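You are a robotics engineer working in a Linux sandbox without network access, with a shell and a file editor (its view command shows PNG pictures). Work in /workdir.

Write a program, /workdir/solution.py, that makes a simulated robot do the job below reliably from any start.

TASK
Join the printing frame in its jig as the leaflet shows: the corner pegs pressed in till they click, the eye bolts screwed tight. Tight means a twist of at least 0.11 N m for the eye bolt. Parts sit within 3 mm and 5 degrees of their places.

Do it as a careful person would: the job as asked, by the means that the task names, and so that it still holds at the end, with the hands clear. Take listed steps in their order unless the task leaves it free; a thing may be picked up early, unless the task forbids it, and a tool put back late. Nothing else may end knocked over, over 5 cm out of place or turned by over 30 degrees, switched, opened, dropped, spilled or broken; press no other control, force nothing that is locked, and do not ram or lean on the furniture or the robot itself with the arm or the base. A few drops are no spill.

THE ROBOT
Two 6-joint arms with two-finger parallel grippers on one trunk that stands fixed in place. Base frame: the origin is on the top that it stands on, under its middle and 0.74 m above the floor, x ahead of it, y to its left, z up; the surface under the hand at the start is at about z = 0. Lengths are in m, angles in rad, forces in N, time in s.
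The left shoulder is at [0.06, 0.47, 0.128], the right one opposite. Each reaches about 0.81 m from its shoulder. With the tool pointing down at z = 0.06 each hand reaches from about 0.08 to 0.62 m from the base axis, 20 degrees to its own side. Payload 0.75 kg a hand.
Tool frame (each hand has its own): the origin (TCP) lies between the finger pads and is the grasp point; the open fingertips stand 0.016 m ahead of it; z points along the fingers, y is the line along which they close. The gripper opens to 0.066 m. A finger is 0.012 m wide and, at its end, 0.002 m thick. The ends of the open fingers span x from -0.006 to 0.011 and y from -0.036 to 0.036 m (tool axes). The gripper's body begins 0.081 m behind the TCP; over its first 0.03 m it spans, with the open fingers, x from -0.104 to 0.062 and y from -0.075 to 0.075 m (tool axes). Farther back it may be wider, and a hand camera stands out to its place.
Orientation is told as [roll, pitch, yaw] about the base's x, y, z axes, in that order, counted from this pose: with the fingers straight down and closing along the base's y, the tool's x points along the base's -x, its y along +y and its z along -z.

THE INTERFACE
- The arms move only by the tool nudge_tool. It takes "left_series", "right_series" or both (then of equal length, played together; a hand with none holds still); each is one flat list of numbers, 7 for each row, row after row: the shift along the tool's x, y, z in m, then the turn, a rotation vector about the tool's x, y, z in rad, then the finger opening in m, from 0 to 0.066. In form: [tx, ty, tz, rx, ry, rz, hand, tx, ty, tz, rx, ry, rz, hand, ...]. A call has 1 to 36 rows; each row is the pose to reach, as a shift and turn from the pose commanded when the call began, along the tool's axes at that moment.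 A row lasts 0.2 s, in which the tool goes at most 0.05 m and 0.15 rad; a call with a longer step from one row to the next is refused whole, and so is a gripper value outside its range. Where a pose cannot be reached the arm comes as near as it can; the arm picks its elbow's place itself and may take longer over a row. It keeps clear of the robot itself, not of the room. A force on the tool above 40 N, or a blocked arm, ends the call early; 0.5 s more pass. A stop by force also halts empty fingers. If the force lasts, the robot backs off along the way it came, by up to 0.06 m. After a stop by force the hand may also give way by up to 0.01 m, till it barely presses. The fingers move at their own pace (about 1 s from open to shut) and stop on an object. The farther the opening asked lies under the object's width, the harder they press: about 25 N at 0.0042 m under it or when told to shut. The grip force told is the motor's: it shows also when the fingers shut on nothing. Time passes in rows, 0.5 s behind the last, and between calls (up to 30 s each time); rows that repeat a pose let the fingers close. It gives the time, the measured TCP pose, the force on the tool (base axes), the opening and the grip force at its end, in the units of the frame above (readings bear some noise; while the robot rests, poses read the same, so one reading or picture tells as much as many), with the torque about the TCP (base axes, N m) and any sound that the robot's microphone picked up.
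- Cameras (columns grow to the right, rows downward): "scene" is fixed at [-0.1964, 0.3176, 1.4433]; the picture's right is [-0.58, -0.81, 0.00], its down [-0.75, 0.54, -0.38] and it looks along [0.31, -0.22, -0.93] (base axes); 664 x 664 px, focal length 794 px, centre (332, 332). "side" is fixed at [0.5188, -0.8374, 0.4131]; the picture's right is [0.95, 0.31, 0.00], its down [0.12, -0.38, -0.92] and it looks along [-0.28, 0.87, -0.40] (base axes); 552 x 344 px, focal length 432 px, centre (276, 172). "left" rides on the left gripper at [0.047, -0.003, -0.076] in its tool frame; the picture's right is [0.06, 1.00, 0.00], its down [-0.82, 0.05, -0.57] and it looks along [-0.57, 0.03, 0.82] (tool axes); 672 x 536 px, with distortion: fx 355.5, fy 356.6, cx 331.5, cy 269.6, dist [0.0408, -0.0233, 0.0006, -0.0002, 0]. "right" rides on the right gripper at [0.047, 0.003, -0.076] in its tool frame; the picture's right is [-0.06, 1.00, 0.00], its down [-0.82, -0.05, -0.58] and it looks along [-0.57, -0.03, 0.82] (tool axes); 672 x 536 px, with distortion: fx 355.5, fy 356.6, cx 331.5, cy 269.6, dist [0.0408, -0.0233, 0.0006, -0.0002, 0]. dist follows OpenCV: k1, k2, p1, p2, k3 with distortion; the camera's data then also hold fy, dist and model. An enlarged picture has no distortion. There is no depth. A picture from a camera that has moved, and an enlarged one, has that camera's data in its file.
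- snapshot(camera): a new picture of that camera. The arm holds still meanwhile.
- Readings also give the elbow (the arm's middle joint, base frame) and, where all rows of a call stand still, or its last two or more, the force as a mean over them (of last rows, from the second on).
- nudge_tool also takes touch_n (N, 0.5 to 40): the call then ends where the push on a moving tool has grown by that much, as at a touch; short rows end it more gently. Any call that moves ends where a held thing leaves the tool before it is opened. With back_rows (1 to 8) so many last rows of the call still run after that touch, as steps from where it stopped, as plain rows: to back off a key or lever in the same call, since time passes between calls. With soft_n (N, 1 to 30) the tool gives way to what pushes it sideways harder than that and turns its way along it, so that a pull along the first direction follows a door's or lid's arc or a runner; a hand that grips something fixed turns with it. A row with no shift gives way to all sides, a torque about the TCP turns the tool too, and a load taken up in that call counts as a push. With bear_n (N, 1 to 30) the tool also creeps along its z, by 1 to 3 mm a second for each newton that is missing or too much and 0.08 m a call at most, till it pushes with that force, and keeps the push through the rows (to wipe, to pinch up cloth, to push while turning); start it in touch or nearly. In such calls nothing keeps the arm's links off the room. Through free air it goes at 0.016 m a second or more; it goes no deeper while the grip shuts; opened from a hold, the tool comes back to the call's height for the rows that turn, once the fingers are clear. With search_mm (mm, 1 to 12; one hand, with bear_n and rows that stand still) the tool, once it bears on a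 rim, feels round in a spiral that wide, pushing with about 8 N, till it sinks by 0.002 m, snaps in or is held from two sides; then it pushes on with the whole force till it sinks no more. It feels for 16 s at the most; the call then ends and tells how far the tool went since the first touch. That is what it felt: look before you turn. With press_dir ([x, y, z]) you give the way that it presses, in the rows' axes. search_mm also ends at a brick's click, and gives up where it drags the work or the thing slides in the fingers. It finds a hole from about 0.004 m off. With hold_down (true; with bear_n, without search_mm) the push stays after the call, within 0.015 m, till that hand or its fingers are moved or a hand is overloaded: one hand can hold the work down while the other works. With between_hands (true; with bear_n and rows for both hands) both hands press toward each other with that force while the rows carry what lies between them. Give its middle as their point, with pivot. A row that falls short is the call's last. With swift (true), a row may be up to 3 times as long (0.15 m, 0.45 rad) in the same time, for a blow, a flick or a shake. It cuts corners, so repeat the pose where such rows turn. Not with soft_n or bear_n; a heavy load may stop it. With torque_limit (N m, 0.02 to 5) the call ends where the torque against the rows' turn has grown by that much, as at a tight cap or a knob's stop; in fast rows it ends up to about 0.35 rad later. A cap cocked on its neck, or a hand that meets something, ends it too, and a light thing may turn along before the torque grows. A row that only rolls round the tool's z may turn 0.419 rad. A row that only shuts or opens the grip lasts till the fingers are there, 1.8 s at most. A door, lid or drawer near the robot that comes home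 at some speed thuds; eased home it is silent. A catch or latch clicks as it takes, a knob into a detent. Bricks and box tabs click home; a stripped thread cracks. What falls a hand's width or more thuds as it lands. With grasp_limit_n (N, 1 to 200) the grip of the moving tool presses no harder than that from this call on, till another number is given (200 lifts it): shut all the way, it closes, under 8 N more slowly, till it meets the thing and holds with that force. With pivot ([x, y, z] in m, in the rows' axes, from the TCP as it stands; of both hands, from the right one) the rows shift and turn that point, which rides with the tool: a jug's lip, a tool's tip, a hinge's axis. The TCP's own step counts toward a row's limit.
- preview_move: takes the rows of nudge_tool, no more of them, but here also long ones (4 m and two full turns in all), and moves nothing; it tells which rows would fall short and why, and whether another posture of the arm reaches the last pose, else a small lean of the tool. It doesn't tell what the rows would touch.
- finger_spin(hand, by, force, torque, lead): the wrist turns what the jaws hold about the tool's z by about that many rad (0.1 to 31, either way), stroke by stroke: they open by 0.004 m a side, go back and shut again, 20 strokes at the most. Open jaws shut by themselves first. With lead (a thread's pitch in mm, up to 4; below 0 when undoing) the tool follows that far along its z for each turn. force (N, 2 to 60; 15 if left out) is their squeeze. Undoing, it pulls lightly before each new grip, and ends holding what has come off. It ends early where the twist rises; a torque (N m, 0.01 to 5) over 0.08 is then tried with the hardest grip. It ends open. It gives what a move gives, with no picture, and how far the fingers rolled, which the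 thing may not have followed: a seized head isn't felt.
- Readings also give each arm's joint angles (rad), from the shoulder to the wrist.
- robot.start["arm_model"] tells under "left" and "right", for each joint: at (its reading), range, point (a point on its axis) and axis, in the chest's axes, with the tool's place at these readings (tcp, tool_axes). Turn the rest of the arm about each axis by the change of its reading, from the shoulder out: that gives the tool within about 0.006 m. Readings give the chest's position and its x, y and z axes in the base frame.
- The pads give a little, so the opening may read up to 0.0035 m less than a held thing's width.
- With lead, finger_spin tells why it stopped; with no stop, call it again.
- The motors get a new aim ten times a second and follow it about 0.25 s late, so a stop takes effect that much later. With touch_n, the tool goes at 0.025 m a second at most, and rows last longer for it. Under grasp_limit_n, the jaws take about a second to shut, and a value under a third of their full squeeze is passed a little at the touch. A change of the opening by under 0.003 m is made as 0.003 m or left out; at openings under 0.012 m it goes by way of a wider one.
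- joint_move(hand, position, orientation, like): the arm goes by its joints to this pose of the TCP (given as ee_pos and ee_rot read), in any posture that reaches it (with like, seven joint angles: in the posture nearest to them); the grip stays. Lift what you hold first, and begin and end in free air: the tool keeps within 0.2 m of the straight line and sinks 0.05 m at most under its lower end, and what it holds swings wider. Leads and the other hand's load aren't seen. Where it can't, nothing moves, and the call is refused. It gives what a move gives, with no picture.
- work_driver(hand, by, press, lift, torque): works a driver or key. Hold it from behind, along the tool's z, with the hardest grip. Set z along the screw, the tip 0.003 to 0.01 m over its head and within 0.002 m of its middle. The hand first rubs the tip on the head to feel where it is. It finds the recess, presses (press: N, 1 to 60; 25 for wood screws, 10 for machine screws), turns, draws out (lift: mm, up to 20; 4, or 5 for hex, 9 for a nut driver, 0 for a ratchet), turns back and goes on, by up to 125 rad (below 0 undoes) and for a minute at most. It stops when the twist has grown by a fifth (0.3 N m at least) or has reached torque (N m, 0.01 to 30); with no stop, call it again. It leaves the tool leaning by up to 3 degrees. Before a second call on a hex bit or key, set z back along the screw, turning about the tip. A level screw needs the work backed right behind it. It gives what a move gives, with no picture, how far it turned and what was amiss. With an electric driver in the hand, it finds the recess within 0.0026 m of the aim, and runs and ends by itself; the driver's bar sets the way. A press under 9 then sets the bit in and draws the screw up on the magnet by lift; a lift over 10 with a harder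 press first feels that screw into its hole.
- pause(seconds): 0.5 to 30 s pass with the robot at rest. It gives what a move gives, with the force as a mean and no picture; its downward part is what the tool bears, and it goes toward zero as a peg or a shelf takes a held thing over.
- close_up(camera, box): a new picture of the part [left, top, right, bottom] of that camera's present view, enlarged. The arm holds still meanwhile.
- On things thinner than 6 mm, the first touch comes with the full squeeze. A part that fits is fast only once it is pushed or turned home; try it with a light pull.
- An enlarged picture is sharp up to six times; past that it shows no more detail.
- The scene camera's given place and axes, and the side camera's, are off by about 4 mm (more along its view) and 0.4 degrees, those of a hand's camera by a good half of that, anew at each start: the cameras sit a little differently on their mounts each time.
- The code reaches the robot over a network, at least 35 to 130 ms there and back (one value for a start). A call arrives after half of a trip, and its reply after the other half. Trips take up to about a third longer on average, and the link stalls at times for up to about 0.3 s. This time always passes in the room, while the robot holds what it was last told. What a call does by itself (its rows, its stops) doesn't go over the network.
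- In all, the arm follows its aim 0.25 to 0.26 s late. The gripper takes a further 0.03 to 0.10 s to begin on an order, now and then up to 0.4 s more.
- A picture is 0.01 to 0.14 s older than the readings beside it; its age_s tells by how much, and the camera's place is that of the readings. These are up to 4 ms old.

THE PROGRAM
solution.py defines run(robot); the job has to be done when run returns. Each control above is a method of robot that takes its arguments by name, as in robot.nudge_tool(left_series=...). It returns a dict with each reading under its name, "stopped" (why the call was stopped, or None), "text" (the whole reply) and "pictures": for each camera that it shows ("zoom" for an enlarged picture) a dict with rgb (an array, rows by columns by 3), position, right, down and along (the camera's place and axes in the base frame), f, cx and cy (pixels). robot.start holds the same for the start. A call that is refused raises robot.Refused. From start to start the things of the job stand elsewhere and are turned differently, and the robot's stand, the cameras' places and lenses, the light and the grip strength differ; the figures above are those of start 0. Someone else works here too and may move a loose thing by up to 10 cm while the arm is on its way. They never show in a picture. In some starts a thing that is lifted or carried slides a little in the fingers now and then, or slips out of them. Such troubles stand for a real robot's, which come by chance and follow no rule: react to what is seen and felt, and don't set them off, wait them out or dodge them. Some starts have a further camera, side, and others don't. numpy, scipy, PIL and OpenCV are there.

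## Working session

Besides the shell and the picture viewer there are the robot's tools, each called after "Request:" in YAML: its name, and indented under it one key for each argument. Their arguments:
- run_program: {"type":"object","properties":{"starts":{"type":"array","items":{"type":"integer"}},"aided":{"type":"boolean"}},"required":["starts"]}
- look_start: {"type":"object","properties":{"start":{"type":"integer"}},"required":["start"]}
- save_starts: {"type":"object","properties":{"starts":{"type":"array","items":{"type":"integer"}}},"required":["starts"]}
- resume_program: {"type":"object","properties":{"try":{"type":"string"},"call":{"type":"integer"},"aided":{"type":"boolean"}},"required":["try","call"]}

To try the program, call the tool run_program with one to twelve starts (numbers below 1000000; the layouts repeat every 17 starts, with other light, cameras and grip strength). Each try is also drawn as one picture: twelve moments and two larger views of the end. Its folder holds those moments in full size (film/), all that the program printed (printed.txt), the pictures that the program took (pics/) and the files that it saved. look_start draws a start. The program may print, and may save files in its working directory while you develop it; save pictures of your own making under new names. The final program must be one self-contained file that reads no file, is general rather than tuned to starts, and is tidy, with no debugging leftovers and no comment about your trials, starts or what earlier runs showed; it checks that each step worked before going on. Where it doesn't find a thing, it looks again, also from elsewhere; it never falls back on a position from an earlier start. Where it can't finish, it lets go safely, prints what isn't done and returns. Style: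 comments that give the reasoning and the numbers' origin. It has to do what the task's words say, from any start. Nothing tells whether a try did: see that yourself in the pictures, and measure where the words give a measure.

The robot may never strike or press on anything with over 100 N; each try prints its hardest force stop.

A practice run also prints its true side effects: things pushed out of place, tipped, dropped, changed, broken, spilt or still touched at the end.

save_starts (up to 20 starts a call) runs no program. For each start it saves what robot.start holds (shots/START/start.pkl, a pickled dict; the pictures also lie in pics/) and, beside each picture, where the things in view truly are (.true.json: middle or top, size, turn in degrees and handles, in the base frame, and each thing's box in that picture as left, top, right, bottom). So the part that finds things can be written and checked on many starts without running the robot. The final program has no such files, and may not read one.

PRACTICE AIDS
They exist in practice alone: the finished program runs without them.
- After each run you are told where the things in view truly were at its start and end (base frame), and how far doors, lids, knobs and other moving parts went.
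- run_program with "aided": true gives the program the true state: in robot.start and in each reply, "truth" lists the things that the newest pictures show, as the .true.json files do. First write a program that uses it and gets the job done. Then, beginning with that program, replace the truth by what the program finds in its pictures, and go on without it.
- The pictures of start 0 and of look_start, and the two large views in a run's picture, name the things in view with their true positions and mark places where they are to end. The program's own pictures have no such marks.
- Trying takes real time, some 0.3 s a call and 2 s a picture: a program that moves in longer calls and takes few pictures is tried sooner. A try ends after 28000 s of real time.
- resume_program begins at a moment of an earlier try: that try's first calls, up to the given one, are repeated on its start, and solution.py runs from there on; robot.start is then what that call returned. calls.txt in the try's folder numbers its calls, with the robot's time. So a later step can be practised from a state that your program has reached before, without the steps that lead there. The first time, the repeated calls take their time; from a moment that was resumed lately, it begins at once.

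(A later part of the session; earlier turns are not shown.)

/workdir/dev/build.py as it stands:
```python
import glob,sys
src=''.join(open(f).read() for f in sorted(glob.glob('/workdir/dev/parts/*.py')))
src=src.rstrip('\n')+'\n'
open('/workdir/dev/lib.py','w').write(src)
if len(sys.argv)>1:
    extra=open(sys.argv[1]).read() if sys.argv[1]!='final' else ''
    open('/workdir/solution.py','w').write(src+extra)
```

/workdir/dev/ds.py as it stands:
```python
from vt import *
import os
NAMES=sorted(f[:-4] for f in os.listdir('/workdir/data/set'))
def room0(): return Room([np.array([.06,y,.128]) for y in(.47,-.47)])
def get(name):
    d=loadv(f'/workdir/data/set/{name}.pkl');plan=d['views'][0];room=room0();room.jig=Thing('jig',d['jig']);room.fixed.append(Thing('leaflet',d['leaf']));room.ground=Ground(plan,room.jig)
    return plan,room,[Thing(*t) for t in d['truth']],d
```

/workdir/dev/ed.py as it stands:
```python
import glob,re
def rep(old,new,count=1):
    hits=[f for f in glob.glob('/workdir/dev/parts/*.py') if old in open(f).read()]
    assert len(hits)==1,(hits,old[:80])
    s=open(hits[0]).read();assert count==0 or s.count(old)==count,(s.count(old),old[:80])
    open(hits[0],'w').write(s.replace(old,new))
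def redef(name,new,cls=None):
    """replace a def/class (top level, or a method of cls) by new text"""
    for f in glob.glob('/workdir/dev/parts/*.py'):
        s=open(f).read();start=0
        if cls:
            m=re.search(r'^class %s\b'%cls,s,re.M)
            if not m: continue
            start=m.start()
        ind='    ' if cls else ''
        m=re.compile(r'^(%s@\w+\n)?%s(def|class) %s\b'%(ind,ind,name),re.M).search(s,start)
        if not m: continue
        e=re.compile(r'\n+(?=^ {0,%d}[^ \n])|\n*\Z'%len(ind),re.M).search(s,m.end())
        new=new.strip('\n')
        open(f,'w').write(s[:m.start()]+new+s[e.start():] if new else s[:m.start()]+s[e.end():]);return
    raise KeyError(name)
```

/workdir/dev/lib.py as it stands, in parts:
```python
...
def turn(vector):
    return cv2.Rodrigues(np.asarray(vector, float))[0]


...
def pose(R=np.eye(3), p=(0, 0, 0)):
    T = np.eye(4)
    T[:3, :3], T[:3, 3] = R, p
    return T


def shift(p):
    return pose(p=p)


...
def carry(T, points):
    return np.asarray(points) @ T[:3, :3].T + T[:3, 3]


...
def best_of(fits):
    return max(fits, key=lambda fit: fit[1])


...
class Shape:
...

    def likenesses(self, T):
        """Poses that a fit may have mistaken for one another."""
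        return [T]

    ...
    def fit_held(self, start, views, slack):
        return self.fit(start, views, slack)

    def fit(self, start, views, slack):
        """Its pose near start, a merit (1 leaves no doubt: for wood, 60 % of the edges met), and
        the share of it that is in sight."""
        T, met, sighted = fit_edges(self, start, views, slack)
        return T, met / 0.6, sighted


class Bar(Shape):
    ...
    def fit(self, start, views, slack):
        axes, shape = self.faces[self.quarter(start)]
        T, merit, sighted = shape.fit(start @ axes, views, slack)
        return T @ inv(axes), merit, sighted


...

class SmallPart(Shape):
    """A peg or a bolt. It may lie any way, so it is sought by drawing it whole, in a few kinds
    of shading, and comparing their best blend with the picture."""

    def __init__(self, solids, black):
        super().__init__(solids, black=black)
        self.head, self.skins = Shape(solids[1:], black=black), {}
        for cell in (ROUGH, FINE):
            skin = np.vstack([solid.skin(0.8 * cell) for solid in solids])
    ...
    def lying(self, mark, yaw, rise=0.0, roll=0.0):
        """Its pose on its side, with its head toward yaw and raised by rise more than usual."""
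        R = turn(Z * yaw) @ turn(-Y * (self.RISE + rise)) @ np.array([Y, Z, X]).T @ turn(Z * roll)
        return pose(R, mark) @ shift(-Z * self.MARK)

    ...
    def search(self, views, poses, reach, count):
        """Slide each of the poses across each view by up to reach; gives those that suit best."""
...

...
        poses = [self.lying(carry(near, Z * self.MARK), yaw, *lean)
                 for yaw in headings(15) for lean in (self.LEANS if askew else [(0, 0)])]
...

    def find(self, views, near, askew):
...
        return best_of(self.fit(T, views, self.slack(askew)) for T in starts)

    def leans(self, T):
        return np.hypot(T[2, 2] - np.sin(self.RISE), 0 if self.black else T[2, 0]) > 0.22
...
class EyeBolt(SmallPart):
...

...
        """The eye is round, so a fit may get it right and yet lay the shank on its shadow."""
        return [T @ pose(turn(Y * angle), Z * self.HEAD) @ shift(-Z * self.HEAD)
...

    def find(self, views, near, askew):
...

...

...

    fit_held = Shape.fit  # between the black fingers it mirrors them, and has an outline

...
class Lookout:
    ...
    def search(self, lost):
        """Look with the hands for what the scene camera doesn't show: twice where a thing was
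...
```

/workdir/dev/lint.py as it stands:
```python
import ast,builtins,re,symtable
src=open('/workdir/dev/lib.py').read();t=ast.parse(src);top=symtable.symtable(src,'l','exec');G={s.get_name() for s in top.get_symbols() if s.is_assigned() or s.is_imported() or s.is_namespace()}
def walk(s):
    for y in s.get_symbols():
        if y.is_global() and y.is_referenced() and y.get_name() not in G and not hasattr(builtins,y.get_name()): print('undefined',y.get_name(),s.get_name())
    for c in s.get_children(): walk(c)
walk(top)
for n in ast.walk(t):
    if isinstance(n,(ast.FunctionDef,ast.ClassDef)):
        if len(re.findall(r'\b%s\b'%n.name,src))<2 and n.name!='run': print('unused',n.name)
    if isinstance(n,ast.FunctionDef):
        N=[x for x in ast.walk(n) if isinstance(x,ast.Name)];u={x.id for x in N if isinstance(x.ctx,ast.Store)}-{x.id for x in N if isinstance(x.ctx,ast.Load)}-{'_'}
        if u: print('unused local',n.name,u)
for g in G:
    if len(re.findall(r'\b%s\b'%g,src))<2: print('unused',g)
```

```bash
cd /workdir/dev; cat parts/e_find.py parts/f_locate.py parts/i_look.py
```

```text
# ---------------------------------------------------------------- finding things in a plan view

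SMALL = ("peg", "bolt")
STOCK = {"peg holder": 1, "dark bar": 1, "pale bar": 1, "short bar": 2, "bolt holder": 1,
         "peg": 4, "bolt": 2}


class Thing:
    def __init__(self, kind, T, merit=1.0):
        self.kind, self.T, self.shape = kind, T, SHAPES[kind]
        self.merit = merit  # how well its shape suited the pictures
        self.views = []  # pictures of it since it last moved
        self.mounted = False  # whether it is in its place in the frame

    @property
    def middle(self):
        return carry(self.T, self.shape.middle)

    @property
    def askew(self):
        return self.shape.leans(self.T)

    @property
    def points(self):
        return carry(self.T, self.shape.balls[:, :3])

    def distance(self, points):
        return self.shape.distance(carry(inv(self.T), points))

    def overlaps(self, other):
        return (norm(self.middle - other.middle) < 0.012
                or (other.distance(self.points) < 0.002).mean() > 0.3)

    def bodies(self):
        return [carry(self.T, solid.corners) for solid in self.shape.solids]


class Tones:
    """A plan view's pixels sorted by colour against the green bench, which takes out the cast.

    In natural logarithms, wood is 0.5 to 0.8 warmer (red over blue) and 0.3 to 0.55 redder (red
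    over green) than the bench; grey things are 0.1 to 0.2 redder; shadows keep the bench's hue.
    """

    def __init__(self, plan):
        self.plan, self.cell = plan, plan.eye[2] / plan.focal
        seen = plan.hidden == 0
        r, g, b = np.moveaxis(np.log(blur(plan.rgb.astype(np.float32), 1.2) + 6), -1, 0)
        light, red, warm = (r + g + b) / 3, r - g, r - b
        sparse = [a[::5, ::5][seen[::5, ::5]] for a in (light, red, warm)]
        bench = sparse[1] < np.percentile(sparse[1], 8) + 0.12
        self.light, self.red, self.warm = (a - np.median(s[bench])
                                           for a, s in zip((light, red, warm), sparse))
        self.wood = seen & (self.warm > 0.33) & (self.red > 0.17)
        self.green = seen & (np.abs(self.red) < 0.08) & (np.abs(self.warm) < 0.2)
        self.white = seen & (self.light > 0.1) & (self.red > 0.1) & (self.warm < 0.33)

    def wood_of(self, kind):
        """By this measure the dark bar has 0.22, and the pale ones 0.09."""
        return self.wood & ((self.red - 0.4 * self.warm > 0.155) == (kind == "dark bar"))

    def pixels(self, length):
        return max(1, int(round(length / self.cell)))

    def blobs(self, mask, least, most):
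        """Middles and masks' labels of the blobs whose area (m^2) is in that range."""
        _, labels, stats, middles = cv2.connectedComponentsWithStats(mask.astype(np.uint8))
        area = stats[:, cv2.CC_STAT_AREA] * self.cell ** 2
        keep = [i for i in np.argsort(-area) if i and least < area[i] < most]
        return middles[keep], keep, labels

    def rings(self, field, inner, outer, order):
        """How well a field of directions (times order) points outward all round each pixel."""
        n = self.pixels(outer) + 1
        spot = ground_grid((-n, -n), (n + 1, n + 1), 1) @ (1, 1j, 0) * self.cell
        band = (abs(spot) > inner) & (abs(spot) < outer)
        ring = band * np.exp(1j * order * np.angle(spot)) / band.sum()
        return sum(cv2.filter2D(part(field), -1, part(ring)) for part in (np.real, np.imag))

    def peaks(self, score, least, apart):
        highest = cv2.dilate(score, np.ones((self.pixels(apart),) * 2, np.uint8))
        rows, columns = np.nonzero((score > least) & (score >= highest))
        return np.c_[columns, rows][np.argsort(-score[rows, columns])]


def match_stencil(plan, field, z, stencil):
    """The level pose at which stencil(points), at height z, best covers a field over the plan's
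    pixels, and the share of it that is then met."""
    cell, best = 0.003, (None, -np.inf)
    grid = ground_grid((-0.2, -0.9), (0.9, 0.9), cell, z)
    spots = ground_grid((-0.2, -0.2), (0.2, 0.2), cell, z)
    pixels = plan.project(grid).astype(np.float32)
    field = cv2.remap(blur(field.astype(np.float32), 2), pixels, None, cv2.INTER_LINEAR)
    for yaw in rad(np.arange(-180, 0, 2)):  # this half turn keeps a thing's y away from the robot
        weights = stencil(spots @ turn(Z * yaw)).astype(np.float32)
        _, value, _, (u, v) = cv2.minMaxLoc(cv2.matchTemplate(field, weights, cv2.TM_CCORR))
        T = flat(*(grid[v, u] - spots[0, 0]), yaw)
        best = best_of([best, (T, value / (weights > 0).sum())])
    return best


def find_jig(tones):
    """Match a stencil of the board, with its green stops and a bare rim, to the wood."""
    shape = SHAPES["jig"]

    def stencil(points):
        board = shape.solids[0].distance(points - 0.001 * Z)
        bare = shape.distance(points + 0.008 * Z) > 0
        return np.where((board < 0) & bare, 1, -2 * (board < 0.009))

    T, share = match_stencil(tones.plan, tones.wood, BOARD, stencil)
    if share > 0.5:  # its edges have shadows 3 mm beside them, so its four screws lead the way
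        return Thing("jig", SCREWS.fit(T, [tones.plan], LEVEL * 2, 0.008)[0])


def find_leaflet(tones):
    """The big white card, by its lower edge, which stands on the bench. It slopes at 54 degrees."""
    _, keep, labels = tones.blobs(grow(tones.white, tones.pixels(0.003)), 0.02, 0.4)
    for label in keep:
        hull = cv2.convexHull(cv2.findNonZero((labels == label).astype(np.uint8)))
        corners = tones.plan.on_plane(cv2.approxPolyDP(hull, tones.pixels(0.008), True)[:, 0], 0)
        sides = [(a, b) for a, b in zip(corners, np.roll(corners, 1, 0))
                 if 0.2 < norm(a - b) < 0.5 and abs(unit(a - b)[1]) > 0.9]
        if sides and corners[:, 0].min() > 0.3:  # the pale floor lies nearer than that
            a, b = sorted(min(sides, key=lambda side: side[0][0] + side[1][0]), key=lambda p: p[1])
            return Thing("leaflet", flat(*(a + b) / 2, heading(a - b)) @ pose(turn(X * rad(54))))


def find_holes(tones):
    """Pixels where the picture gets lighter outward all round a hole's rim, with wood beyond."""
    slope = cv2.Sobel(tones.light, -1, 1, 0) + 1j * cv2.Sobel(tones.light, -1, 0, 1)
    score = tones.rings(slope / (np.abs(slope) + 0.3), 0.003, 0.006, 1)
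    score *= tones.rings(tones.wood.astype(np.complex64), 0.008, 0.011, 0) > 0.6
    return tones.peaks(score, 0.3, 0.016)


def find_wood(tones, floor, kinds):
    """Bars and holders: two holes at the right distance suggest one, its edges must confirm it."""
    plan, holes, found = tones.plan, find_holes(tones), []
    for kind in kinds:
        shape, wood = SHAPES[kind], tones.wood_of(kind)
        half, height = shape.holes[0, [0, 2]]
        top = np.outer(np.linspace(-0.8, 0.8, 30), X * half) + Z * shape.corners[:, 2].max()
        top = np.vstack([top + 0.01 * Y, top - 0.01 * Y])
        for pair in ((a, b) for i, a in enumerate(holes) for b in holes[:i]):
            a, b = plan.on_plane(pair, height)
            z = floor((a + b) / 2)
            a, b = plan.on_plane(pair, height + z)
            if abs(norm(a - b) - 2 * half) > 0.005:
                continue
            T = flat(*((a + b) / 2)[:2], z, heading(a - b))
            at = plan.project(carry(T, top)).T[::-1]
            if (ndimage.map_coordinates(wood, at, order=0).mean() < 0.8
                    or any(t.distance(carry(T, top)).min() < 0.002 for t in found)):
                continue
            # The further holes tell the dark bar from the pale one, the holder from a short bar.
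            inside, beside = (ndimage.map_coordinates(
                tones.light, plan.project(carry(T, shape.holes[:, :3] + step)).T[::-1], order=0)
                for step in (0, 0.01 * X))
            if (beside - inside)[2:].min(initial=1) < 0.25:
                continue
            T, met, _ = fit_edges(shape, T, [plan], LEVEL)
            if met > 0.63:
                found.append(Thing(kind, T, met / 0.6))
    return found


def small_spots(tones, seen):
    """Pixels where a bolt may be (narrow white glints) and where a peg may be (a dark grey spot),
    the likeliest first. Bolts score 0.1 and more, pegs 0.65; few spots of paint come near that."""
    light = 128 + 60 * tones.light
    narrow, broad = ((light - median(light, seen, tones.pixels(width))) / 18
                     for width in (0.012, 0.05))
    grey = seen & (tones.red > 0.03) & (np.abs(tones.warm - 0.08) < 0.22)
    glints = blur(np.clip(np.minimum(narrow, broad + 0.3) - 0.3, 0, 1) * grey, tones.pixels(0.008))
    dark = blur(np.clip(-broad, 0, 1) * grey, tones.pixels(0.006))
    # A bolt's eye, a ring of edges, tells better where its head is.
    eyes = tones.rings(edge_field(tones.plan.rgb, ~seen), 0.0075, 0.015, 2) * (glints > 0.04)
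    return {"bolt": tones.peaks(glints + np.maximum(eyes - 0.23, 0), 0.07, 0.03),
            "peg": tones.peaks(dark - glints, 0.42, 0.03)}



# ---------------------------------------------------------------- where a hand really is
# From here on a hand's pose has its origin midway between the fingers' ends, and the room's
# frame is that of the plan view, which lies a centimetre or so off the robot's own.

TIP = shift((0.0025, 0, 0.0167))  # the fingers' ends in the tool frame, from their outline
OFF_AXIS = shift(X * TIP[0, 3])  # from the wrist's roll axis to the middle of the fingers' ends


class Fingers:
    """The two wedge-shaped fingers, as measured from their outline at several openings."""
    middle = np.array([0.0445, 0, -0.0927])  # fits turn about the camera's seat

    def __init__(self, opening):
        self.sides = [(way, Y * way * (opening / 2 - 0.0002)) for way in (1, -1)]

    def edges(self, eye):
        lines = np.array([[(3.5, 0, 0), (-3.5, 0, 0), Z],
                          [(-7.5, 0.7, -7), (-19.3, 4, -39.7), -X],
                          [(6.5, 5.3, -7.8), (13.8, 21.5, -44.3), Y + Z]]) / 1000
        rows = np.vstack([line_edge(a + side, b + side, unit(outward), norm(a - b) / 16)
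                          for way, side in self.sides for a, b, outward in lines * (1, way, 1)])
        return np.c_[rows, np.ones(len(rows))]

    def bodies(self):
        corners = np.array([(5, 0, 0), (-5, 0, 0), (5, 2, 0), (-36, 8.5, -86), (21, 4.5, -45),
                            (16, 27, -55), (24, 40, -75), (0, 40, -90)]) / 1000
        return [corners * (1, way, 1) + side for way, side in self.sides]


class Ground:
    """The bench and the jig's board as the scene camera saw them: a map to find a camera by."""

    def __init__(self, plan, jig):
        self.plan, self.jig = plan, jig

    def board_distance(self, points):
        local = carry(inv(self.jig.T), points)[..., :2]
        return (np.abs(local) - self.jig.shape.solids[0].half[:2]).max(-1)

    def height(self, points):
        return BOARD * (self.board_distance(points) < 0)

    def matches(self, view, cell, reach):
        """Rows of [a point of the ground, its pixel in the view, a 2 x 2 weight]."""
        height = view.eye[2]
        middle, half = (view.eye + view.T[:3, 2] * height)[:2], 0.08 + height
        grid = ground_grid(middle - half, middle + half, cell)
        outside = self.board_distance(grid)
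        grid[outside < 0, 2] = BOARD
        usable = (np.abs(outside - 0.006) > 0.008) & (norm(grid - view.eye, axis=-1) < 4 * height)
        patterns = []
        for source in (self.plan, view):
            colours, seen = source.softened(0.4 * cell * source.focal / source.eye[2]).look_at(grid)
            patterns.append(colours)
            usable &= seen
        rows = []
        grains = [grain(colours, usable) for colours in patterns]
        for i, j, offset, weight in match_patches(*grains, usable, reach):
            seen_at = grid[i, j] + np.r_[offset * cell, 0]
            rows.append(np.r_[grid[i, j], view.project(seen_at), weight.ravel() / cell])
        return np.reshape(rows, (-1, 9))

    def locate(self, view, slack):
        """Correct view.T, which may be off by slack (m at the ground). Gives the pose's
        information matrix, or None if too little of the ground was recognised."""
        start, fine = view.T, max(0.0007, view.eye[2] / 230)
        prior = np.r_[[slack] * 3, [slack / 0.2] * 3]
        passes = [(0.0016, int(slack / 0.0016) + 2)] * int(slack > 0.006) + [(fine, 8), (fine, 3)]
        for cell, reach in passes:
            rows = self.matches(view, cell, reach)
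            if len(rows) < 10:
                break
            points, weight = rows[:, :3], rows[:, 5:].reshape(-1, 2, 2) / 0.12
            for width in np.geomspace(3 * reach, 1.5, 9):
                seen = view.on_plane(rows[:, 3:5], points[:, 2:])
                ray = seen - view.eye
                slide = np.eye(3)[:2] - ray[:, :2, None] / ray[:, 2:, None] * Z
                J = weight @ np.concatenate([slide, np.cross(ray[:, None], slide)], 2)
                miss = (weight @ (points - seen)[:, :2, None])[..., 0]
                w = 0.25 / (1 + (miss ** 2).sum(1) / width ** 2) ** 2  # patches overlap fourfold
                information = np.einsum("n,nki,nkj", w, J, J)
                pull = np.einsum("n,nki,nk", w, J, miss) + gap(view.T, start) / prior ** 2
                view.T = nudged(view.T, np.linalg.solve(information + np.diag(prior ** -2), pull))
            if (norm(miss, axis=1) < 2.5).sum() < 8:
                break
        else:
            return information
        view.T = start


# ---------------------------------------------------------------- looking about

def upright(spot, yaw, tilt=0.0, lean=0.0):
    """A hand's pose. At yaw 0 its camera is toward the robot; tilt lowers the camera's side."""
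    return pose(turn(Z * yaw) @ DOWN @ turn(-Y * tilt) @ turn(X * lean), spot)


class Lookout:
    """Keeps track of the things, with the scene camera and both hands."""

    def __init__(self, robot):
        self.robot, self.whole = robot, View.of(robot.start["pictures"]["scene"])
        self.arms = [Arm(robot, side) for side in ("left", "right")]
        self.room = Room([arm.chain.shoulder for arm in self.arms])
        for arm in self.arms:
            arm.room = self.room
            arm.rise(0)  # from here on its aim is known

    def use(self, arm):
        """Only one arm is over the work at a time."""
        for other in self.arms:
            if other is not arm:
                other.fold()

    def scene(self, box, margin):
        """A part of the scene camera's view, enlarged, with the arms and a margin blanked out."""
        view = View.of(self.robot.close_up(camera="scene", box=box.tolist())["pictures"]["zoom"])
        view.T[:3, 3] = self.whole.eye
        for arm in self.arms:
            balls = arm.balls(arm.q)
            view.hide([(x, y, z) + circle(10) * (1.1 * r + margin) for x, y, z, r in balls if r])
            view.hide([carry(arm.hand, body) for body in Fingers(arm.width).bodies()],
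                      int(margin * view.scale(arm.hand[:3, 3])))
        return view

    def scene_of(self, thing):
        """A box of 112 pixels is enlarged six times, which is as far as it stays sharp."""
        size = self.whole.hidden.shape[::-1]
        half = max(56, (thing.shape.radius + 0.02) * self.whole.scale(thing.middle))
        centre = np.clip(self.whole.project(thing.middle), half, np.subtract(size, half))
        return self.scene(np.r_[centre - half, centre + half], 0.0015)

    def views(self, arm, thing):
        """The thing as the hand's camera and the scene camera see it; each mends the other's
        poor sense of depth."""
        return [self.room.sight(view, thing) for view in (arm.look(), self.scene_of(thing))]

    def survey(self):
        """A plan of the whole bench at 0.6 mm a pixel, from nine enlarged pictures.

        Meanwhile the arms swing back behind the bench's edge, inward since a wall may be near.
        """
        self.use(None)
        for arm in self.arms:
            arm.fold(2.7 * arm.inward)
            arm.follow(arm.sweep(np.array([2.7 * arm.inward, 0.2, 1.3, 0, 1.6, 0])))
        plan = plan_view(self.whole.eye, (-0.06, -0.8), (0.8, 0.86), 0.0006)
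        size = np.tile(self.whole.hidden.shape[::-1], 2)
        for corner in itertools.product((0, 0.328, 0.655), repeat=2):
            paste(plan, self.scene(np.r_[corner, np.add(corner, 0.345)] * size, 0.022))
        for arm in self.arms:
            arm.fold()
        return plan

    def hover(self, spot, distance):
        """Point a hand at a spot from that distance, each time from another side. Gives its arm,
        or None where no hand can get there."""
        choices = []
        for arm, yaw, tilt in itertools.product(self.arms, headings(60), (0, -0.35, -0.7)):
            H = upright(spot, yaw, tilt) @ shift(-Z * distance)
            if arm.ease(H) > 0 and self.room.clearance(arm.balls(arm.true.solve(H), OPEN)) > 0.012:
                choices.append((self.room.tries(H) - tilt - min(arm.ease(H), 0.3), arm, H))
        for _, arm, H in sorted(choices, key=lambda choice: choice[0]):
            if arm.permits(H):
                self.room.tried.append(H)
                self.use(arm)
                arm.opening = OPEN
                arm.travel(H)
                return arm

    def recount(self, lost):
        """Find the things anew, since one has moved; lost has the spots where one was last.
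        Until a peg is in, even the bars in the jig may have been knocked out of place."""
        plan, room = self.survey(), self.room
        pinned = any(thing.mounted for thing in room.of_kind("peg"))
        for thing in [thing for thing in room.things if not (thing.mounted and pinned)]:
            view = room.sight(plan, thing)
            T, merit, sighted = thing.shape.fit(thing.T, [view], thing.shape.slack(False))
            if sighted > 0.5 and (merit < 0.75 * min(1, thing.merit)
                                  or norm(carry(T, thing.shape.middle) - thing.middle) > 0.003):
                room.things.remove(thing)
                lost = lost + [thing.middle]
        room.spot(plan)
        self.search(lost)

    def search(self, lost):
        """Look with the hands for what the scene camera doesn't show: twice where a thing was
        last, then round the jig's corners and the other things that may hide it."""
        room = self.room
        corners = carry(room.jig.T, box_corners((-0.1, -0.07, 0), (0.1, 0.07, 0))[::2])
        others = [t.middle for t in room.things if t.kind not in SMALL and not t.mounted]
        for spot in [*lost, *lost, *corners, *others]:
            with contextlib.suppress(Setback):
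                arm = room.lacking() and self.hover(spot * (1, 1, 0), 0.14)
                if arm:
                    view = arm.look()
                    plan = plan_view(view.eye, spot[:2] - 0.2, spot[:2] + 0.2, 0.0006)
                    paste(plan, view)
                    room.spot(plan)

    def calibrate(self, arm):
        """A few looks at the ground with the wrist set differently tell an arm's errors apart."""
        self.use(arm)
        waist = heading(self.room.jig.middle - arm.chain.shoulder)
        looks = (0.36, 0, 0, 0), (0.3, 0.3, 1.4, -0.5), (0.45, 0.2, -0.6, 0.3)
        for out, swing_by, yaw, tilt in looks:
            angle = waist + swing_by * arm.inward
            spot = arm.chain.shoulder * (1, 1, 0) + turn(Z * angle) @ (out, 0, 0.1)
            arm.travel(upright(spot, angle + yaw * arm.inward, tilt))
            arm.look()
```

```bash
cd /workdir/dev; cat > e_tmp.py <<'EOF'
from ed import *
redef('find','''
    def starts(self, views, near, askew, count):
        """The likeliest poses with its mark within a centimetre of where it is in the pose near."""
        poses = [self.lying(carry(near, Z * self.MARK), yaw, *lean)
                 for yaw in headings(15) for lean in (self.LEANS if askew else [(0, 0)])]
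        return self.search(views, poses, 0.011, count)

    def find(self, views, near, askew):
        starts = self.starts(views, near, askew, 3 + 2 * askew)
        return best_of(self.fit(T, views, self.slack(askew)) for T in starts)
''','SmallPart')
redef('likenesses','''
    def likenesses(self, T, angles=(0, 0.1, -0.1, 0.2, -0.2, 0.32, -0.32)):
        """The eye is round, so a fit may get it right and yet lay the shank on its shadow."""
        return [T @ pose(turn(Y * angle), Z * self.HEAD) @ shift(-Z * self.HEAD)
                for angle in angles]

    def find(self, views, near, askew):
        """Where it leans on something it mirrors that, so there its outline leads the search."""
        if not askew:
            return super().find(views, near, askew)
        slack = self.slack(askew)

        def outline(start, share=1.0):
            T, merit, sighted = self.fit_held(start, views, slack * share)
            return T, merit * sighted

        eyes = [outline(outline(T)[0]) for T in self.starts(views, near, askew, 30)]
        bolts = [best_of(map(outline, self.likenesses(T, headings(15))))[0]
                 for T, _ in sorted(eyes, key=lambda fit: -fit[1])[:3]]
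        fits = [self.fit(T, views, slack / 3) for T in bolts]
        return best_of((T, (merit + outline(T, 0.11)[1]) / 2, seen) for T, merit, seen in fits)
''','EyeBolt')
EOF
./py e_tmp.py && ./py build.py && ./py lint.py; time ./py t_lean.py
```

```text
unused run
plan lean 22 bad 4 merit good [0.92 1.07 1.14] bad [0.94 1.22 0.64 0.91] t 2.3
looks 32 bad 3 merit good [0.71 0.83 1.1 ] bad [0.51 0.68 1.02] t 3.4
real	1m26.531s
user	2m39.120s
sys	0m0.379s
```

```bash
cd /workdir/dev; cat parts/g_room.py parts/j_plan.py
```

```text
# ---------------------------------------------------------------- what is known of the room

class Setback(Exception):
    """A step didn't work; it may be tried again."""


class Refusal(Setback):
    """The robot has refused a call, and nothing has moved."""


class Room:
    def __init__(self, shoulders):
        self.jig = self.ground = None
        self.things, self.refuted = [], []
        self.tried = []  # poses at which a hand has gripped or looked; a new try takes another
        self.stands = [Thing("stand", shift(shoulder * (1, 1, 0))) for shoulder in shoulders]
        self.fixed = self.stands + [Thing("mast", pose(turn(-Y * rad(14))))]
        self.low, self.high = np.full(2, -np.inf), np.full(2, np.inf)

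    def of_kind(self, *kinds):
        return [thing for thing in self.things if thing.kind in kinds]

    def lacking(self):
        return collections.Counter(STOCK) - collections.Counter(thing.kind for thing in self.things)

    def tries(self, H):
        """How often a hand has been at that pose before."""
        return sum(norm(gap(H, T) / np.repeat([0.008, 0.25], 3)) < 1 for T in self.tried
                   if abs(H[0, 3] - T[0, 3]) < 0.008)

    def bodies(self, above=0.0, things=None):
        """Convex parts of everything, or of these things, as far as they rise above that height.
        The jig's board counts as ground."""
        things = [self.jig] + self.fixed + self.things if things is None else things
        bodies = [body for thing in things for body in thing.bodies()[thing is self.jig:]]
        return [np.maximum(body, (-9, -9, above)) for body in bodies if body[:, 2].max() > above]

    def sight(self, view, thing):
        """The view with what may stand in front of the thing blanked out."""
        points = thing.points[::3]
        steps = np.geomspace(0.004, norm(view.eye - thing.middle), 30)[:, None]
        rays = points + steps[..., None] * unit(view.eye - points)
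        others = [t for t in [self.jig] + self.fixed + self.things
                  if t is not thing and (t.distance(rays) < 0.004 + 0.1 * steps).any()]
        # Of a part that stands in a hole it is the head that shows, not the middle.
        head = carry(thing.T, Z * thing.shape.HEAD) if thing.kind in SMALL else thing.middle
        return view.without(self.bodies(max(thing.middle[2], head[2]) + 0.002, others), 1)

    def chart(self, plan):
        """Learn the fixed things from a plan of the whole bench.

        The camera's told height may be over 1 % off; the spacing of holes and screws shows by how
        much. By that measure things look 2 mm farther away than they are.
        """
        tones, wooden = Tones(plan), [kind for kind in STOCK if kind not in SMALL]
        self.jig = find_jig(tones)
        if self.jig is None or find_leaflet(tones) is None:
            raise Setback("the jig or the leaflet isn't to be seen")
        self.ground = Ground(plan, self.jig)
        for _ in range(2):
            wood, rises = find_wood(tones, self.ground.height, wooden), []
            for rims, T in [(SCREWS, self.jig.T)] + [(Rims(t.shape.holes), t.T) for t in wood]:
                depth = np.r_[unit(plan.eye - T[:3, 3]) * 0.03, 0, 0, 0]
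                rises.append(gap(T, rims.fit(T, [plan], np.c_[np.diag(LEVEL), depth])[0])[2])
            plan.T = shift(-Z * (np.median(rises) + 0.002)) @ plan.T
            self.jig.T = SCREWS.fit(self.jig.T, [plan], LEVEL * 2, 0.008)[0]
        self.jig.T = fit_edges(self.jig.shape, self.jig.T, [plan], LEVEL, (0.0015, 0.001, 0.001))[0]
        self.fixed.append(find_leaflet(tones))

    def finish_chart(self):
        """Whatever else is big is clutter, such as the ink tub."""
        plan = self.ground.plan
        tones, self.ground.plan = Tones(plan), plan.without(self.bodies(), 4)
        # The walls aren't mapped, so the arms stay over the ground that the job's things cover.
        corners = np.vstack(self.bodies(things=self.things + [self.jig]))[:, :2]
        fixed = np.vstack(self.bodies())[:, :2]
        self.low = np.minimum(corners.min(0) - 0.12, fixed.min(0))
        self.high = np.maximum(corners.max(0) + (0.03, 0.12), fixed.max(0) - 0.01)
        for pixel in tones.blobs(self.foreign(tones) & (tones.wood | tones.white), 0.0005, 0.03)[0]:
            spot = plan.on_plane(pixel, 0.07) * (1, 1, 0)
            if spot[0] > 0.3:
                self.fixed.append(Thing("clutter", shift(spot)))

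    def foreign(self, tones):
        """Pixels on and near what is neither bench nor known, and is wider than any part (4 cm)."""
        known = tones.plan.covered(self.bodies() + self.jig.bodies(), 8)
        core = ndimage.distance_transform_edt(~tones.green & ~known) > tones.pixels(0.023)
        return ndimage.distance_transform_edt(~core) < tones.pixels(0.028)

    def relief(self, points, also=()):
        """The height of what lies under or over each of the points, small parts aside."""
        levels = np.arange(0.001, 0.062, 0.002)
        columns = np.multiply(points, (1, 1, 0))[..., None, :] + np.outer(levels, Z)
        near = [thing for thing in (*self.things, *also)
                if thing.kind not in SMALL and thing.distance(columns[..., 15, :]).min() < 0.031]
        inside = np.any([thing.distance(columns) < 0 for thing in (self.jig, *near)], 0)
        return (inside * (levels + 0.001)).max(-1)

    def settled(self, shape, T):
        """The level pose T of a bar, let down and tipped till its middle is as low as it gets."""
        points = carry(T, shape.underside())
        levers = np.c_[np.ones(len(points)), (points - T[:3, 3])[:, :2]]
        up, a, b = linprog(X, -levers, points[:, 2] - self.relief(points), bounds=(-0.7, 0.7)).x
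        return pose(swing(Z, (-a, -b, 1)) @ T[:3, :3], T[:3, 3] + Z * up)

    def poses_by_holes(self, tones, kind):
        """Poses that put a bar's end holes on two that are seen, however it is raised or rolled."""
        faces, wood = SHAPES[kind].faces[::2], tones.wood_of(kind)
        heights = ground_grid((0.012, 0.012), (0.07, 0.07), 0.009).reshape(-1, 3, 1)[:, :2]
        known = [tones.plan.project(carry(t.T, h[:3])) for t in self.things for h in t.shape.holes]
        holes = [hole for hole in find_holes(tones)
                 if all(norm(hole - other) > tones.pixels(0.004) for other in known)]
        for pair in itertools.combinations(holes[:6], 2):
            if wood[tuple(np.linspace(*pair).astype(int).T[::-1])].mean() < 0.7:
                continue
            for (axes, face), z, roll in itertools.product(faces, heights, np.arange(-2, 3) / 4):
                a, b = tones.plan.on_plane(pair, z)
                if abs(norm(a - b) - 2 * face.holes[0, 0]) < 0.002:
                    R = swing((a - b) * (1, 1, 0), a - b) @ turn(Z * heading(a - b))
                    T = pose(R @ turn(X * roll), (a + b) / 2) @ shift(-Z * face.holes[0, 2])
                    points = carry(T, face.underside())
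                    if abs((points[:, 2] - self.relief(points)).min()) < 0.006:
                        yield T @ inv(axes)

    def poses_by_strip(self, tones, kind):
        """Poses that lay a bar on a strip of wood that nothing known accounts for."""
        plan, shape = tones.plan, SHAPES[kind]
        board = plan.covered(self.jig.bodies()[:1], 3) & (plan.hidden == 0)
        # On the jig's board, which is wood as well, it shows as a change since the first plan.
        pixels = ground_grid((0, 0), plan.hidden.shape[::-1], 1)[..., :2]
        before, mapped = self.ground.plan.look_at(plan.on_plane(pixels, BOARD))
        change = blur(np.log((plan.rgb + 8.0) / (before + 8)), 2)
        change = (change - np.median(change[mapped & (plan.hidden == 0)], 0)).mean(-1)
        changed = change < -0.1 if kind == "dark bar" else change > 0.08
        field = np.where(tones.wood_of(kind) & (changed | ~(board & mapped)), 1, -1)
        field *= plan.without(self.bodies(), 2).hidden == 0
        half = shape.corners.max(0) + (0, -0.001, 1)
        T, share = match_stencil(plan, field, 0.02, lambda points: (np.abs(points) < half).all(-1))
        steps = ground_grid((-3, -2), (4, 3), 1).reshape(-1, 3) * 0.0045 if share > 0.25 else ()
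        for (axes, face), step in itertools.product(shape.faces, steps):
            start = T @ shift(step)
            pixel = plan.project(start[:3, 3] + 0.02 * Z)
            for _ in range(2):  # it has to stay where it is seen, however high it lies
                middle = carry(self.settled(face, start), face.middle)
                start = shift(plan.on_plane(pixel, middle[2]) - middle) @ start
            yield self.settled(face, start) @ inv(axes)

    def find_fallen(self, tones, kind):
        """A bar that lies askew, or with the wrong face up."""
        shape, found = SHAPES[kind], []
        for poses in (self.poses_by_holes, self.poses_by_strip):
            if all(thing.merit < shape.SURE for thing in found):
                fits = [shape.fit(T, [tones.plan], shape.slack(True)) for T in poses(tones, kind)]
                found += [Thing(kind, T, merit) for T, merit, _ in fits if merit > 0.95]
        return found

    def find_small(self, tones):
        """The pegs and bolts that are lacking, with doubtful ones."""
        plan, wanted, found = tones.plan, self.lacking(), []
        taken = plan.covered(self.bodies(things=self.of_kind(*SMALL)), 2) | self.foreign(tones)
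        spots = small_spots(tones, (plan.hidden == 0) & ~taken)
        for askew, kind in itertools.product((False, True), SMALL):
            shape = SHAPES[kind]
            height = shape.HEAD_HEIGHT + 0.005 * askew
            for pixel in spots[kind][:wanted[kind] + 3]:
                # Going down the line of sight, it lies where it first comes near a top.
                ray = plan.on_plane(pixel, np.array([[TOP], [0.03], [BAR], [BOARD], [0]]) + height)
                mark = ray[(self.relief(ray) > ray[:, 2] - height - 0.001).argmax()]
                sure = [t for t in found if t.merit > 1]
                if (sum(t.kind == kind for t in sure) < wanted[kind]
                        and all(t.distance(mark) > 0.008 for t in sure)):
                    near = Thing(kind, shape.lying(mark, 0))
                    T, merit, _ = shape.find([self.sight(plan, near)], near.T, askew)
                    found.append(Thing(kind, T, merit - 0.08 * askew))
        return found

    def spot(self, plan):
        """Look in a plan for the things that are lacking."""
        tones, known = Tones(plan.without(self.bodies(things=self.fixed), 1)), list(self.things)
        wooden = [kind for kind in self.lacking() if kind not in SMALL]
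        self.adopt(find_wood(tones, self.ground.height, wooden))
        for kind in self.lacking().elements():
            if kind not in SMALL:
                self.adopt(self.find_fallen(tones, kind))
        if any(kind in SMALL for kind in self.lacking()):
            self.adopt(self.find_small(tones))
        for thing in self.things[len(known):]:
            thing.views = [self.sight(plan, thing)]

    def adopt(self, finds):
        """Take the best finds for the lacking things. One counts for less where a closer look
        has shown nothing before."""
        def worth(thing):
            letdowns = sum(t.kind == thing.kind and t.overlaps(thing) for t in self.refuted)
            return thing.merit - 0.2 * letdowns

        for thing in sorted(finds, key=worth, reverse=True):
            if (self.lacking()[thing.kind] and worth(thing) > 0.5
                    and not any(map(thing.overlaps, self.things))):
                self.things.append(thing)

    def clearance(self, balls, but=(), floor=0.0):
        """The least gap between balls (rows of x, y, z, radius) and anything in the room."""
        points, radii = balls[:, :3], balls[:, 3]
        gaps = [points[:, 2] - floor, (self.high - points[:, :2]).min(1) + 0.02,
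                (points[:, :2] - self.low).min(1) + 0.02]
        least = min((g - radii).min() for g in gaps)
        for thing in self.fixed + self.things + [self.jig]:
            near = norm(points - thing.middle, axis=1) - radii < thing.shape.radius + least
            if near.any() and thing not in but:
                least = min(least, (thing.distance(points[near]) - radii[near]).min())
        return least


# ---------------------------------------------------------------- planning a move

SWUNG = 0.45  # at this angle to the fingers a held bolt's tip shows past its collar
STEEPEST = 1.08  # tilted more than this, the gripper's body comes down to the fingertips' height
Hold = collections.namedtuple("Hold", "cost arm grasp width opening goal release")


def cheapest(holds):
    return min(holds, key=lambda hold: hold.cost, default=None)


def tilt_of(T):
    return between(T[:3, 2], -Z)


def swing_angle(in_hand):
    """How far a held bolt points away from the fingers' line, about their closing line."""
    return np.arctan2(-in_hand[0, 2], -in_hand[2, 2])


def swung(in_hand, angle=SWUNG):
    """The held bolt turned to that angle about the two spots that the fingers pinch."""
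    in_hand = in_hand @ flat(0, 0, EyeBolt.HEAD, np.pi * (in_hand[1, 0] < 0))
    return in_hand @ pose(turn(X * (angle - swing_angle(in_hand)))) @ shift(-Z * EyeBolt.HEAD)


class Planner:
    """Chooses the arm, the grasp and, where no one grasp serves at both ends, a stopover.

    A grasp is the hand's pose in the thing's axes. The wrist can't lie flat on the bench, so a
    peg or bolt is stood up by taking it with the hand tilted one way and tilting it the other.
    """

    def __init__(self, room, arms, thing):
        self.room, self.arms, self.thing, self.shape = room, arms, thing, thing.shape

    def grasps(self, T):
        """(cost, grasp, width) for the thing resting at T."""
        if self.thing.kind not in SMALL:
            axes, face = self.shape.faces[self.shape.quarter(T)]
            _, half, top = face.corners.max(0)
            alongs, tilts = (0, 0.02, -0.02, 0.04, -0.04), (0, 0.25, -0.25, 0.5, -0.5)
            depths, yaws = (0.015, 0.009), headings(180)
            for along, depth, yaw, tilt in itertools.product(alongs, depths, yaws, tilts):
                yield (12 * abs(along) + 60 * (0.015 - depth),
                       axes @ upright((along, 0, top - depth), yaw, tilt), 2 * half)
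            return
        corners, sites = carry(T, self.shape.corners), self.shape.SITES
        floor = max(corners[:, 2].min(), self.room.ground.height(corners).min())
        yaws, tilts = headings(30 if abs(T[2, 2]) > 0.9 else 180), self.shape.TILTS
        for (along, askew, width, cost), yaw, tilt in itertools.product(sites, yaws, tilts):
            H = upright(carry(T, Z * along), heading(T[:3, 2]) + askew + yaw, tilt)
            if width == EyeBolt.EYE and abs(H[:3, 1] @ T[:3, 1]) > 0.25:
                continue  # the fingers would tip the eye over
            # The fingertips pass its axis as far as their lower corner allows, or just barely.
            depth = (H[2, 3] - floor - 0.0018 - 0.005 * abs(np.sin(tilt))) / np.cos(tilt)
            yield cost, inv(T) @ H @ shift(Z * min(depth, 0.002 if askew > 1 else 0.005)), width
            if depth > 0.003 and abs(tilt) < 0.4:
                yield cost + 1, inv(T) @ H @ shift(Z * 0.001), width

    def final_grasp(self, hold, goal):
        """A bolt that is to stand will be swung in line with the fingers. For that they must hold
        the rim of its eye squarely, 3 mm from their ends or more; else None."""
        if self.thing.kind != "bolt" or goal[2, 2] < 0.9 or hold.arm.held:
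            return hold.grasp
        eye = carry(inv(hold.grasp), Z * self.shape.HEAD)
        if abs(hold.grasp[2, 1]) < 0.05 and norm(eye + 0.005 * Z) < 0.002:
            return inv(swung(inv(hold.grasp)))

    def strain(self, arm, H):
        """How awkward a pose of the hand is; infinite where it can't be had."""
        ease = min(arm.ease(H), arm.ease(above(H))) if tilt_of(H) < STEEPEST else -1
        return np.inf if ease < 0 else tilt_of(H) ** 2 + 1.5 * max(0, 0.3 - ease)

    def opening(self, hold, T, gaps):
        """The widest opening that has room at T, of those that leave these gaps a side; or None.
        The room is shared out between the fingers' inner and outer sides."""
        low, high = (hold.arm.true.solve(at @ hold.grasp) for at in (T, above(T)))
        for spare in gaps:
            opening = hold.width + 2 * spare
            balls = np.vstack([hold.arm.balls(low, opening),
                               hold.arm.balls(low, opening + spare - 0.002),
                               hold.arm.balls(high, opening) + (0, 0, 0, 0.004)])
            if self.room.clearance(balls, [self.thing]) > 0.001:
                return opening if hold.arm.permits(T @ hold.grasp) else None

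    def takes(self, T, choices):
        """Those of the holds in choices that can take the thing at T, with their openings."""
        for hold in choices:
            cost = hold.cost + self.strain(hold.arm, T @ hold.grasp)
            opening = cost < np.inf and self.opening(hold, T, (0.007, 0.004, 0.002))
            if opening:
                cost += 0.004 / (opening - hold.width) + 0.7 * self.room.tries(T @ hold.grasp)
                yield hold._replace(cost=cost, opening=opening)

    def leaves(self, goals, choices):
        """Those that can leave it at one of the goals, each with the goal that suits it best."""
        for hold in choices:
            grasp = self.final_grasp(hold, goals[0])
            costs = [] if grasp is None else [self.strain(hold.arm, goal @ grasp) for goal in goals]
            for k in np.argsort(costs)[:np.isfinite(costs).sum()]:
                release = self.opening(hold._replace(grasp=grasp), goals[k], (0.005, 0.003))
                if release:
                    cost = hold.cost + costs[k] + 0.5 * norm(gap(hold.grasp, grasp)[3:])
                    yield hold._replace(cost=cost, goal=goals[k], release=release)
                    break

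    def holds(self, T):
        return [Hold(cost, arm, grasp, width, 0, None, 0)
                for cost, grasp, width in self.grasps(T) for arm in self.arms]

    def direct(self, goals):
        """The best hold that takes the thing to one of the goals, or None."""
        if self.thing.kind == "bolt" and self.thing.askew:
            return None  # its eye can't be gripped truly enough
        holds = self.takes(self.thing.T, self.holds(self.thing.T))
        return cheapest(self.leaves(goals, holds))

    def vacant(self, T):
        """Whether the thing would lie flat at T, and apart from the others."""
        balls = moved_balls(T, self.shape.balls)
        outside = self.room.ground.board_distance(balls[:, :3])
        # Only a bar may stop over on the jig, in the lane between the long bars' places.
        lane = np.abs(carry(inv(self.room.jig.T), balls[:, :3])[:, 1]).max() < 0.04
        lane = lane and outside.max() < 0.01 and self.thing.kind not in SMALL
        if outside.min() < 0.015 and not lane:
            return False
        return self.room.clearance(balls, [self.thing, self.room.jig], floor=-1) > 0.015

    def stopover(self, firsts, resting, goals=None):
        """The best of the holds in firsts that lays the thing down, turned like resting, on a
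        spot from which it could be taken on to one of the goals; or None."""
        level = self.shape.at_rest()
        legs = [(list(firsts), resting)]
        if goals is not None:
            legs.append((list(self.leaves(goals, self.holds(level))), level))
        grid = ground_grid((0.07, self.room.low[1] + 0.1), (0.5, self.room.high[1] - 0.1), 0.02)
        grid[..., 2] = self.room.ground.height(grid)
        spots = np.array([shift(point) for point in grid.reshape(-1, 3)])
        spots = np.concatenate([spots @ flat(0, 0, 0, yaw) for yaw in headings(15)])
        # A quick first ranking: the wrist is at ease 0.25 to 0.53 m from the shoulder.
        rank = 0.3 * norm(spots[:, :3, 3] - self.thing.middle, axis=1)
        for holds, T in legs:
            costs = [np.full(len(spots), np.inf)]
            for hold in holds:
                H, shoulder = T @ hold.grasp, hold.arm.chain.shoulder
                out = norm((spots @ (H @ (0, 0, -0.22, 1)))[:, :3] - shoulder, axis=1)
                excess = np.maximum(np.abs(out - 0.39) - 0.14, 0)
                cost = hold.cost + tilt_of(H) ** 2 + 8 * excess
                costs.append(np.where(excess < 0.06, cost, np.inf))
            rank += np.min(costs, 0)
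        found = []
        ranked = spots[np.argsort(rank)[:np.isfinite(rank).sum()]]
        for spot in itertools.islice((spot for spot in ranked if self.vacant(spot @ level)), 400):
            onward = sum(min((hold.cost for hold in self.takes(spot @ T, holds)), default=np.inf)
                         for holds, T in legs[1:])
            hold = onward < np.inf and cheapest(self.leaves([spot @ resting], legs[0][0]))
            if hold:
                found.append(hold._replace(cost=hold.cost + onward))
            if len(found) == 4:
                break
        return cheapest(found)

    def resting(self, T):
        """How a thing taken at T is laid down at the origin, heading along x. A bar with the wrong
        face up is leant over till it tips on: from its side at 0.72 rad, from its back at 0.95."""
        if self.thing.kind not in SMALL:
            quarter = self.shape.quarter(T)
            roll = quarter * np.pi / 2 - np.sign(quarter) * (0, 0.9, 1.04)[abs(quarter)]
            return above(self.shape.grounded(turn(X * roll)), 0.001 * abs(quarter))
        if self.thing.kind == "peg":
            return self.shape.at_rest() @ flat(0, 0, 0, np.arctan2(T[2, 0], T[2, 1]))
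        return self.shape.grounded(turn(-Z * heading(T[:3, 2])) @ T[:3, :3])

    def drag(self):
        """For a thing that no grasp has room for: an arm, the pose of its shut fingers on the thing
        (in a bolt's eye), and the shift that draws it into the open; or None."""
        thing, room, points = self.thing, self.room, self.thing.points
        spot = carry(thing.T, Z * self.shape.HEAD) if thing.kind in SMALL else thing.middle
        spot[2] += {"bolt": 0, "peg": 0.008}.get(thing.kind, 0.012)

        def blocked(steps):
            return (room.relief(points + steps[:, None], room.fixed) > points[:, 2] + 0.003).mean()

        choices = []
        for way in circle(12) * 0.035:
            cost = (100 * blocked(np.outer((0.2, 0.5, 1), way))
                    + 20 * blocked(way + circle(8) * 0.02) + 3 * norm(spot + way - room.jig.middle))
            for arm, yaw, tilt in itertools.product(self.arms, headings(30), (0, 0.35, -0.35)):
                path = [upright(spot + way * share, yaw, tilt) for share in (0, 0.5, 1)]
                strain = max(self.strain(arm, H) for H in path)
                gaps = (room.clearance(arm.balls(arm.true.solve(H), 0), [thing]) for H in path)
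                if strain < np.inf and min(gaps) > 0.001:
                    choices.append((cost + strain + room.tries(path[-1]), arm, path[0], way))
        for _, arm, H, way in sorted(choices, key=lambda choice: choice[0]):
            if arm.permits(H) and arm.permits(shift(way) @ H):
                return arm, H, way

    def by_stopover(self, goals):
        T = self.thing.T
        return self.stopover(self.takes(T, self.holds(T)), self.resting(T), goals)
```

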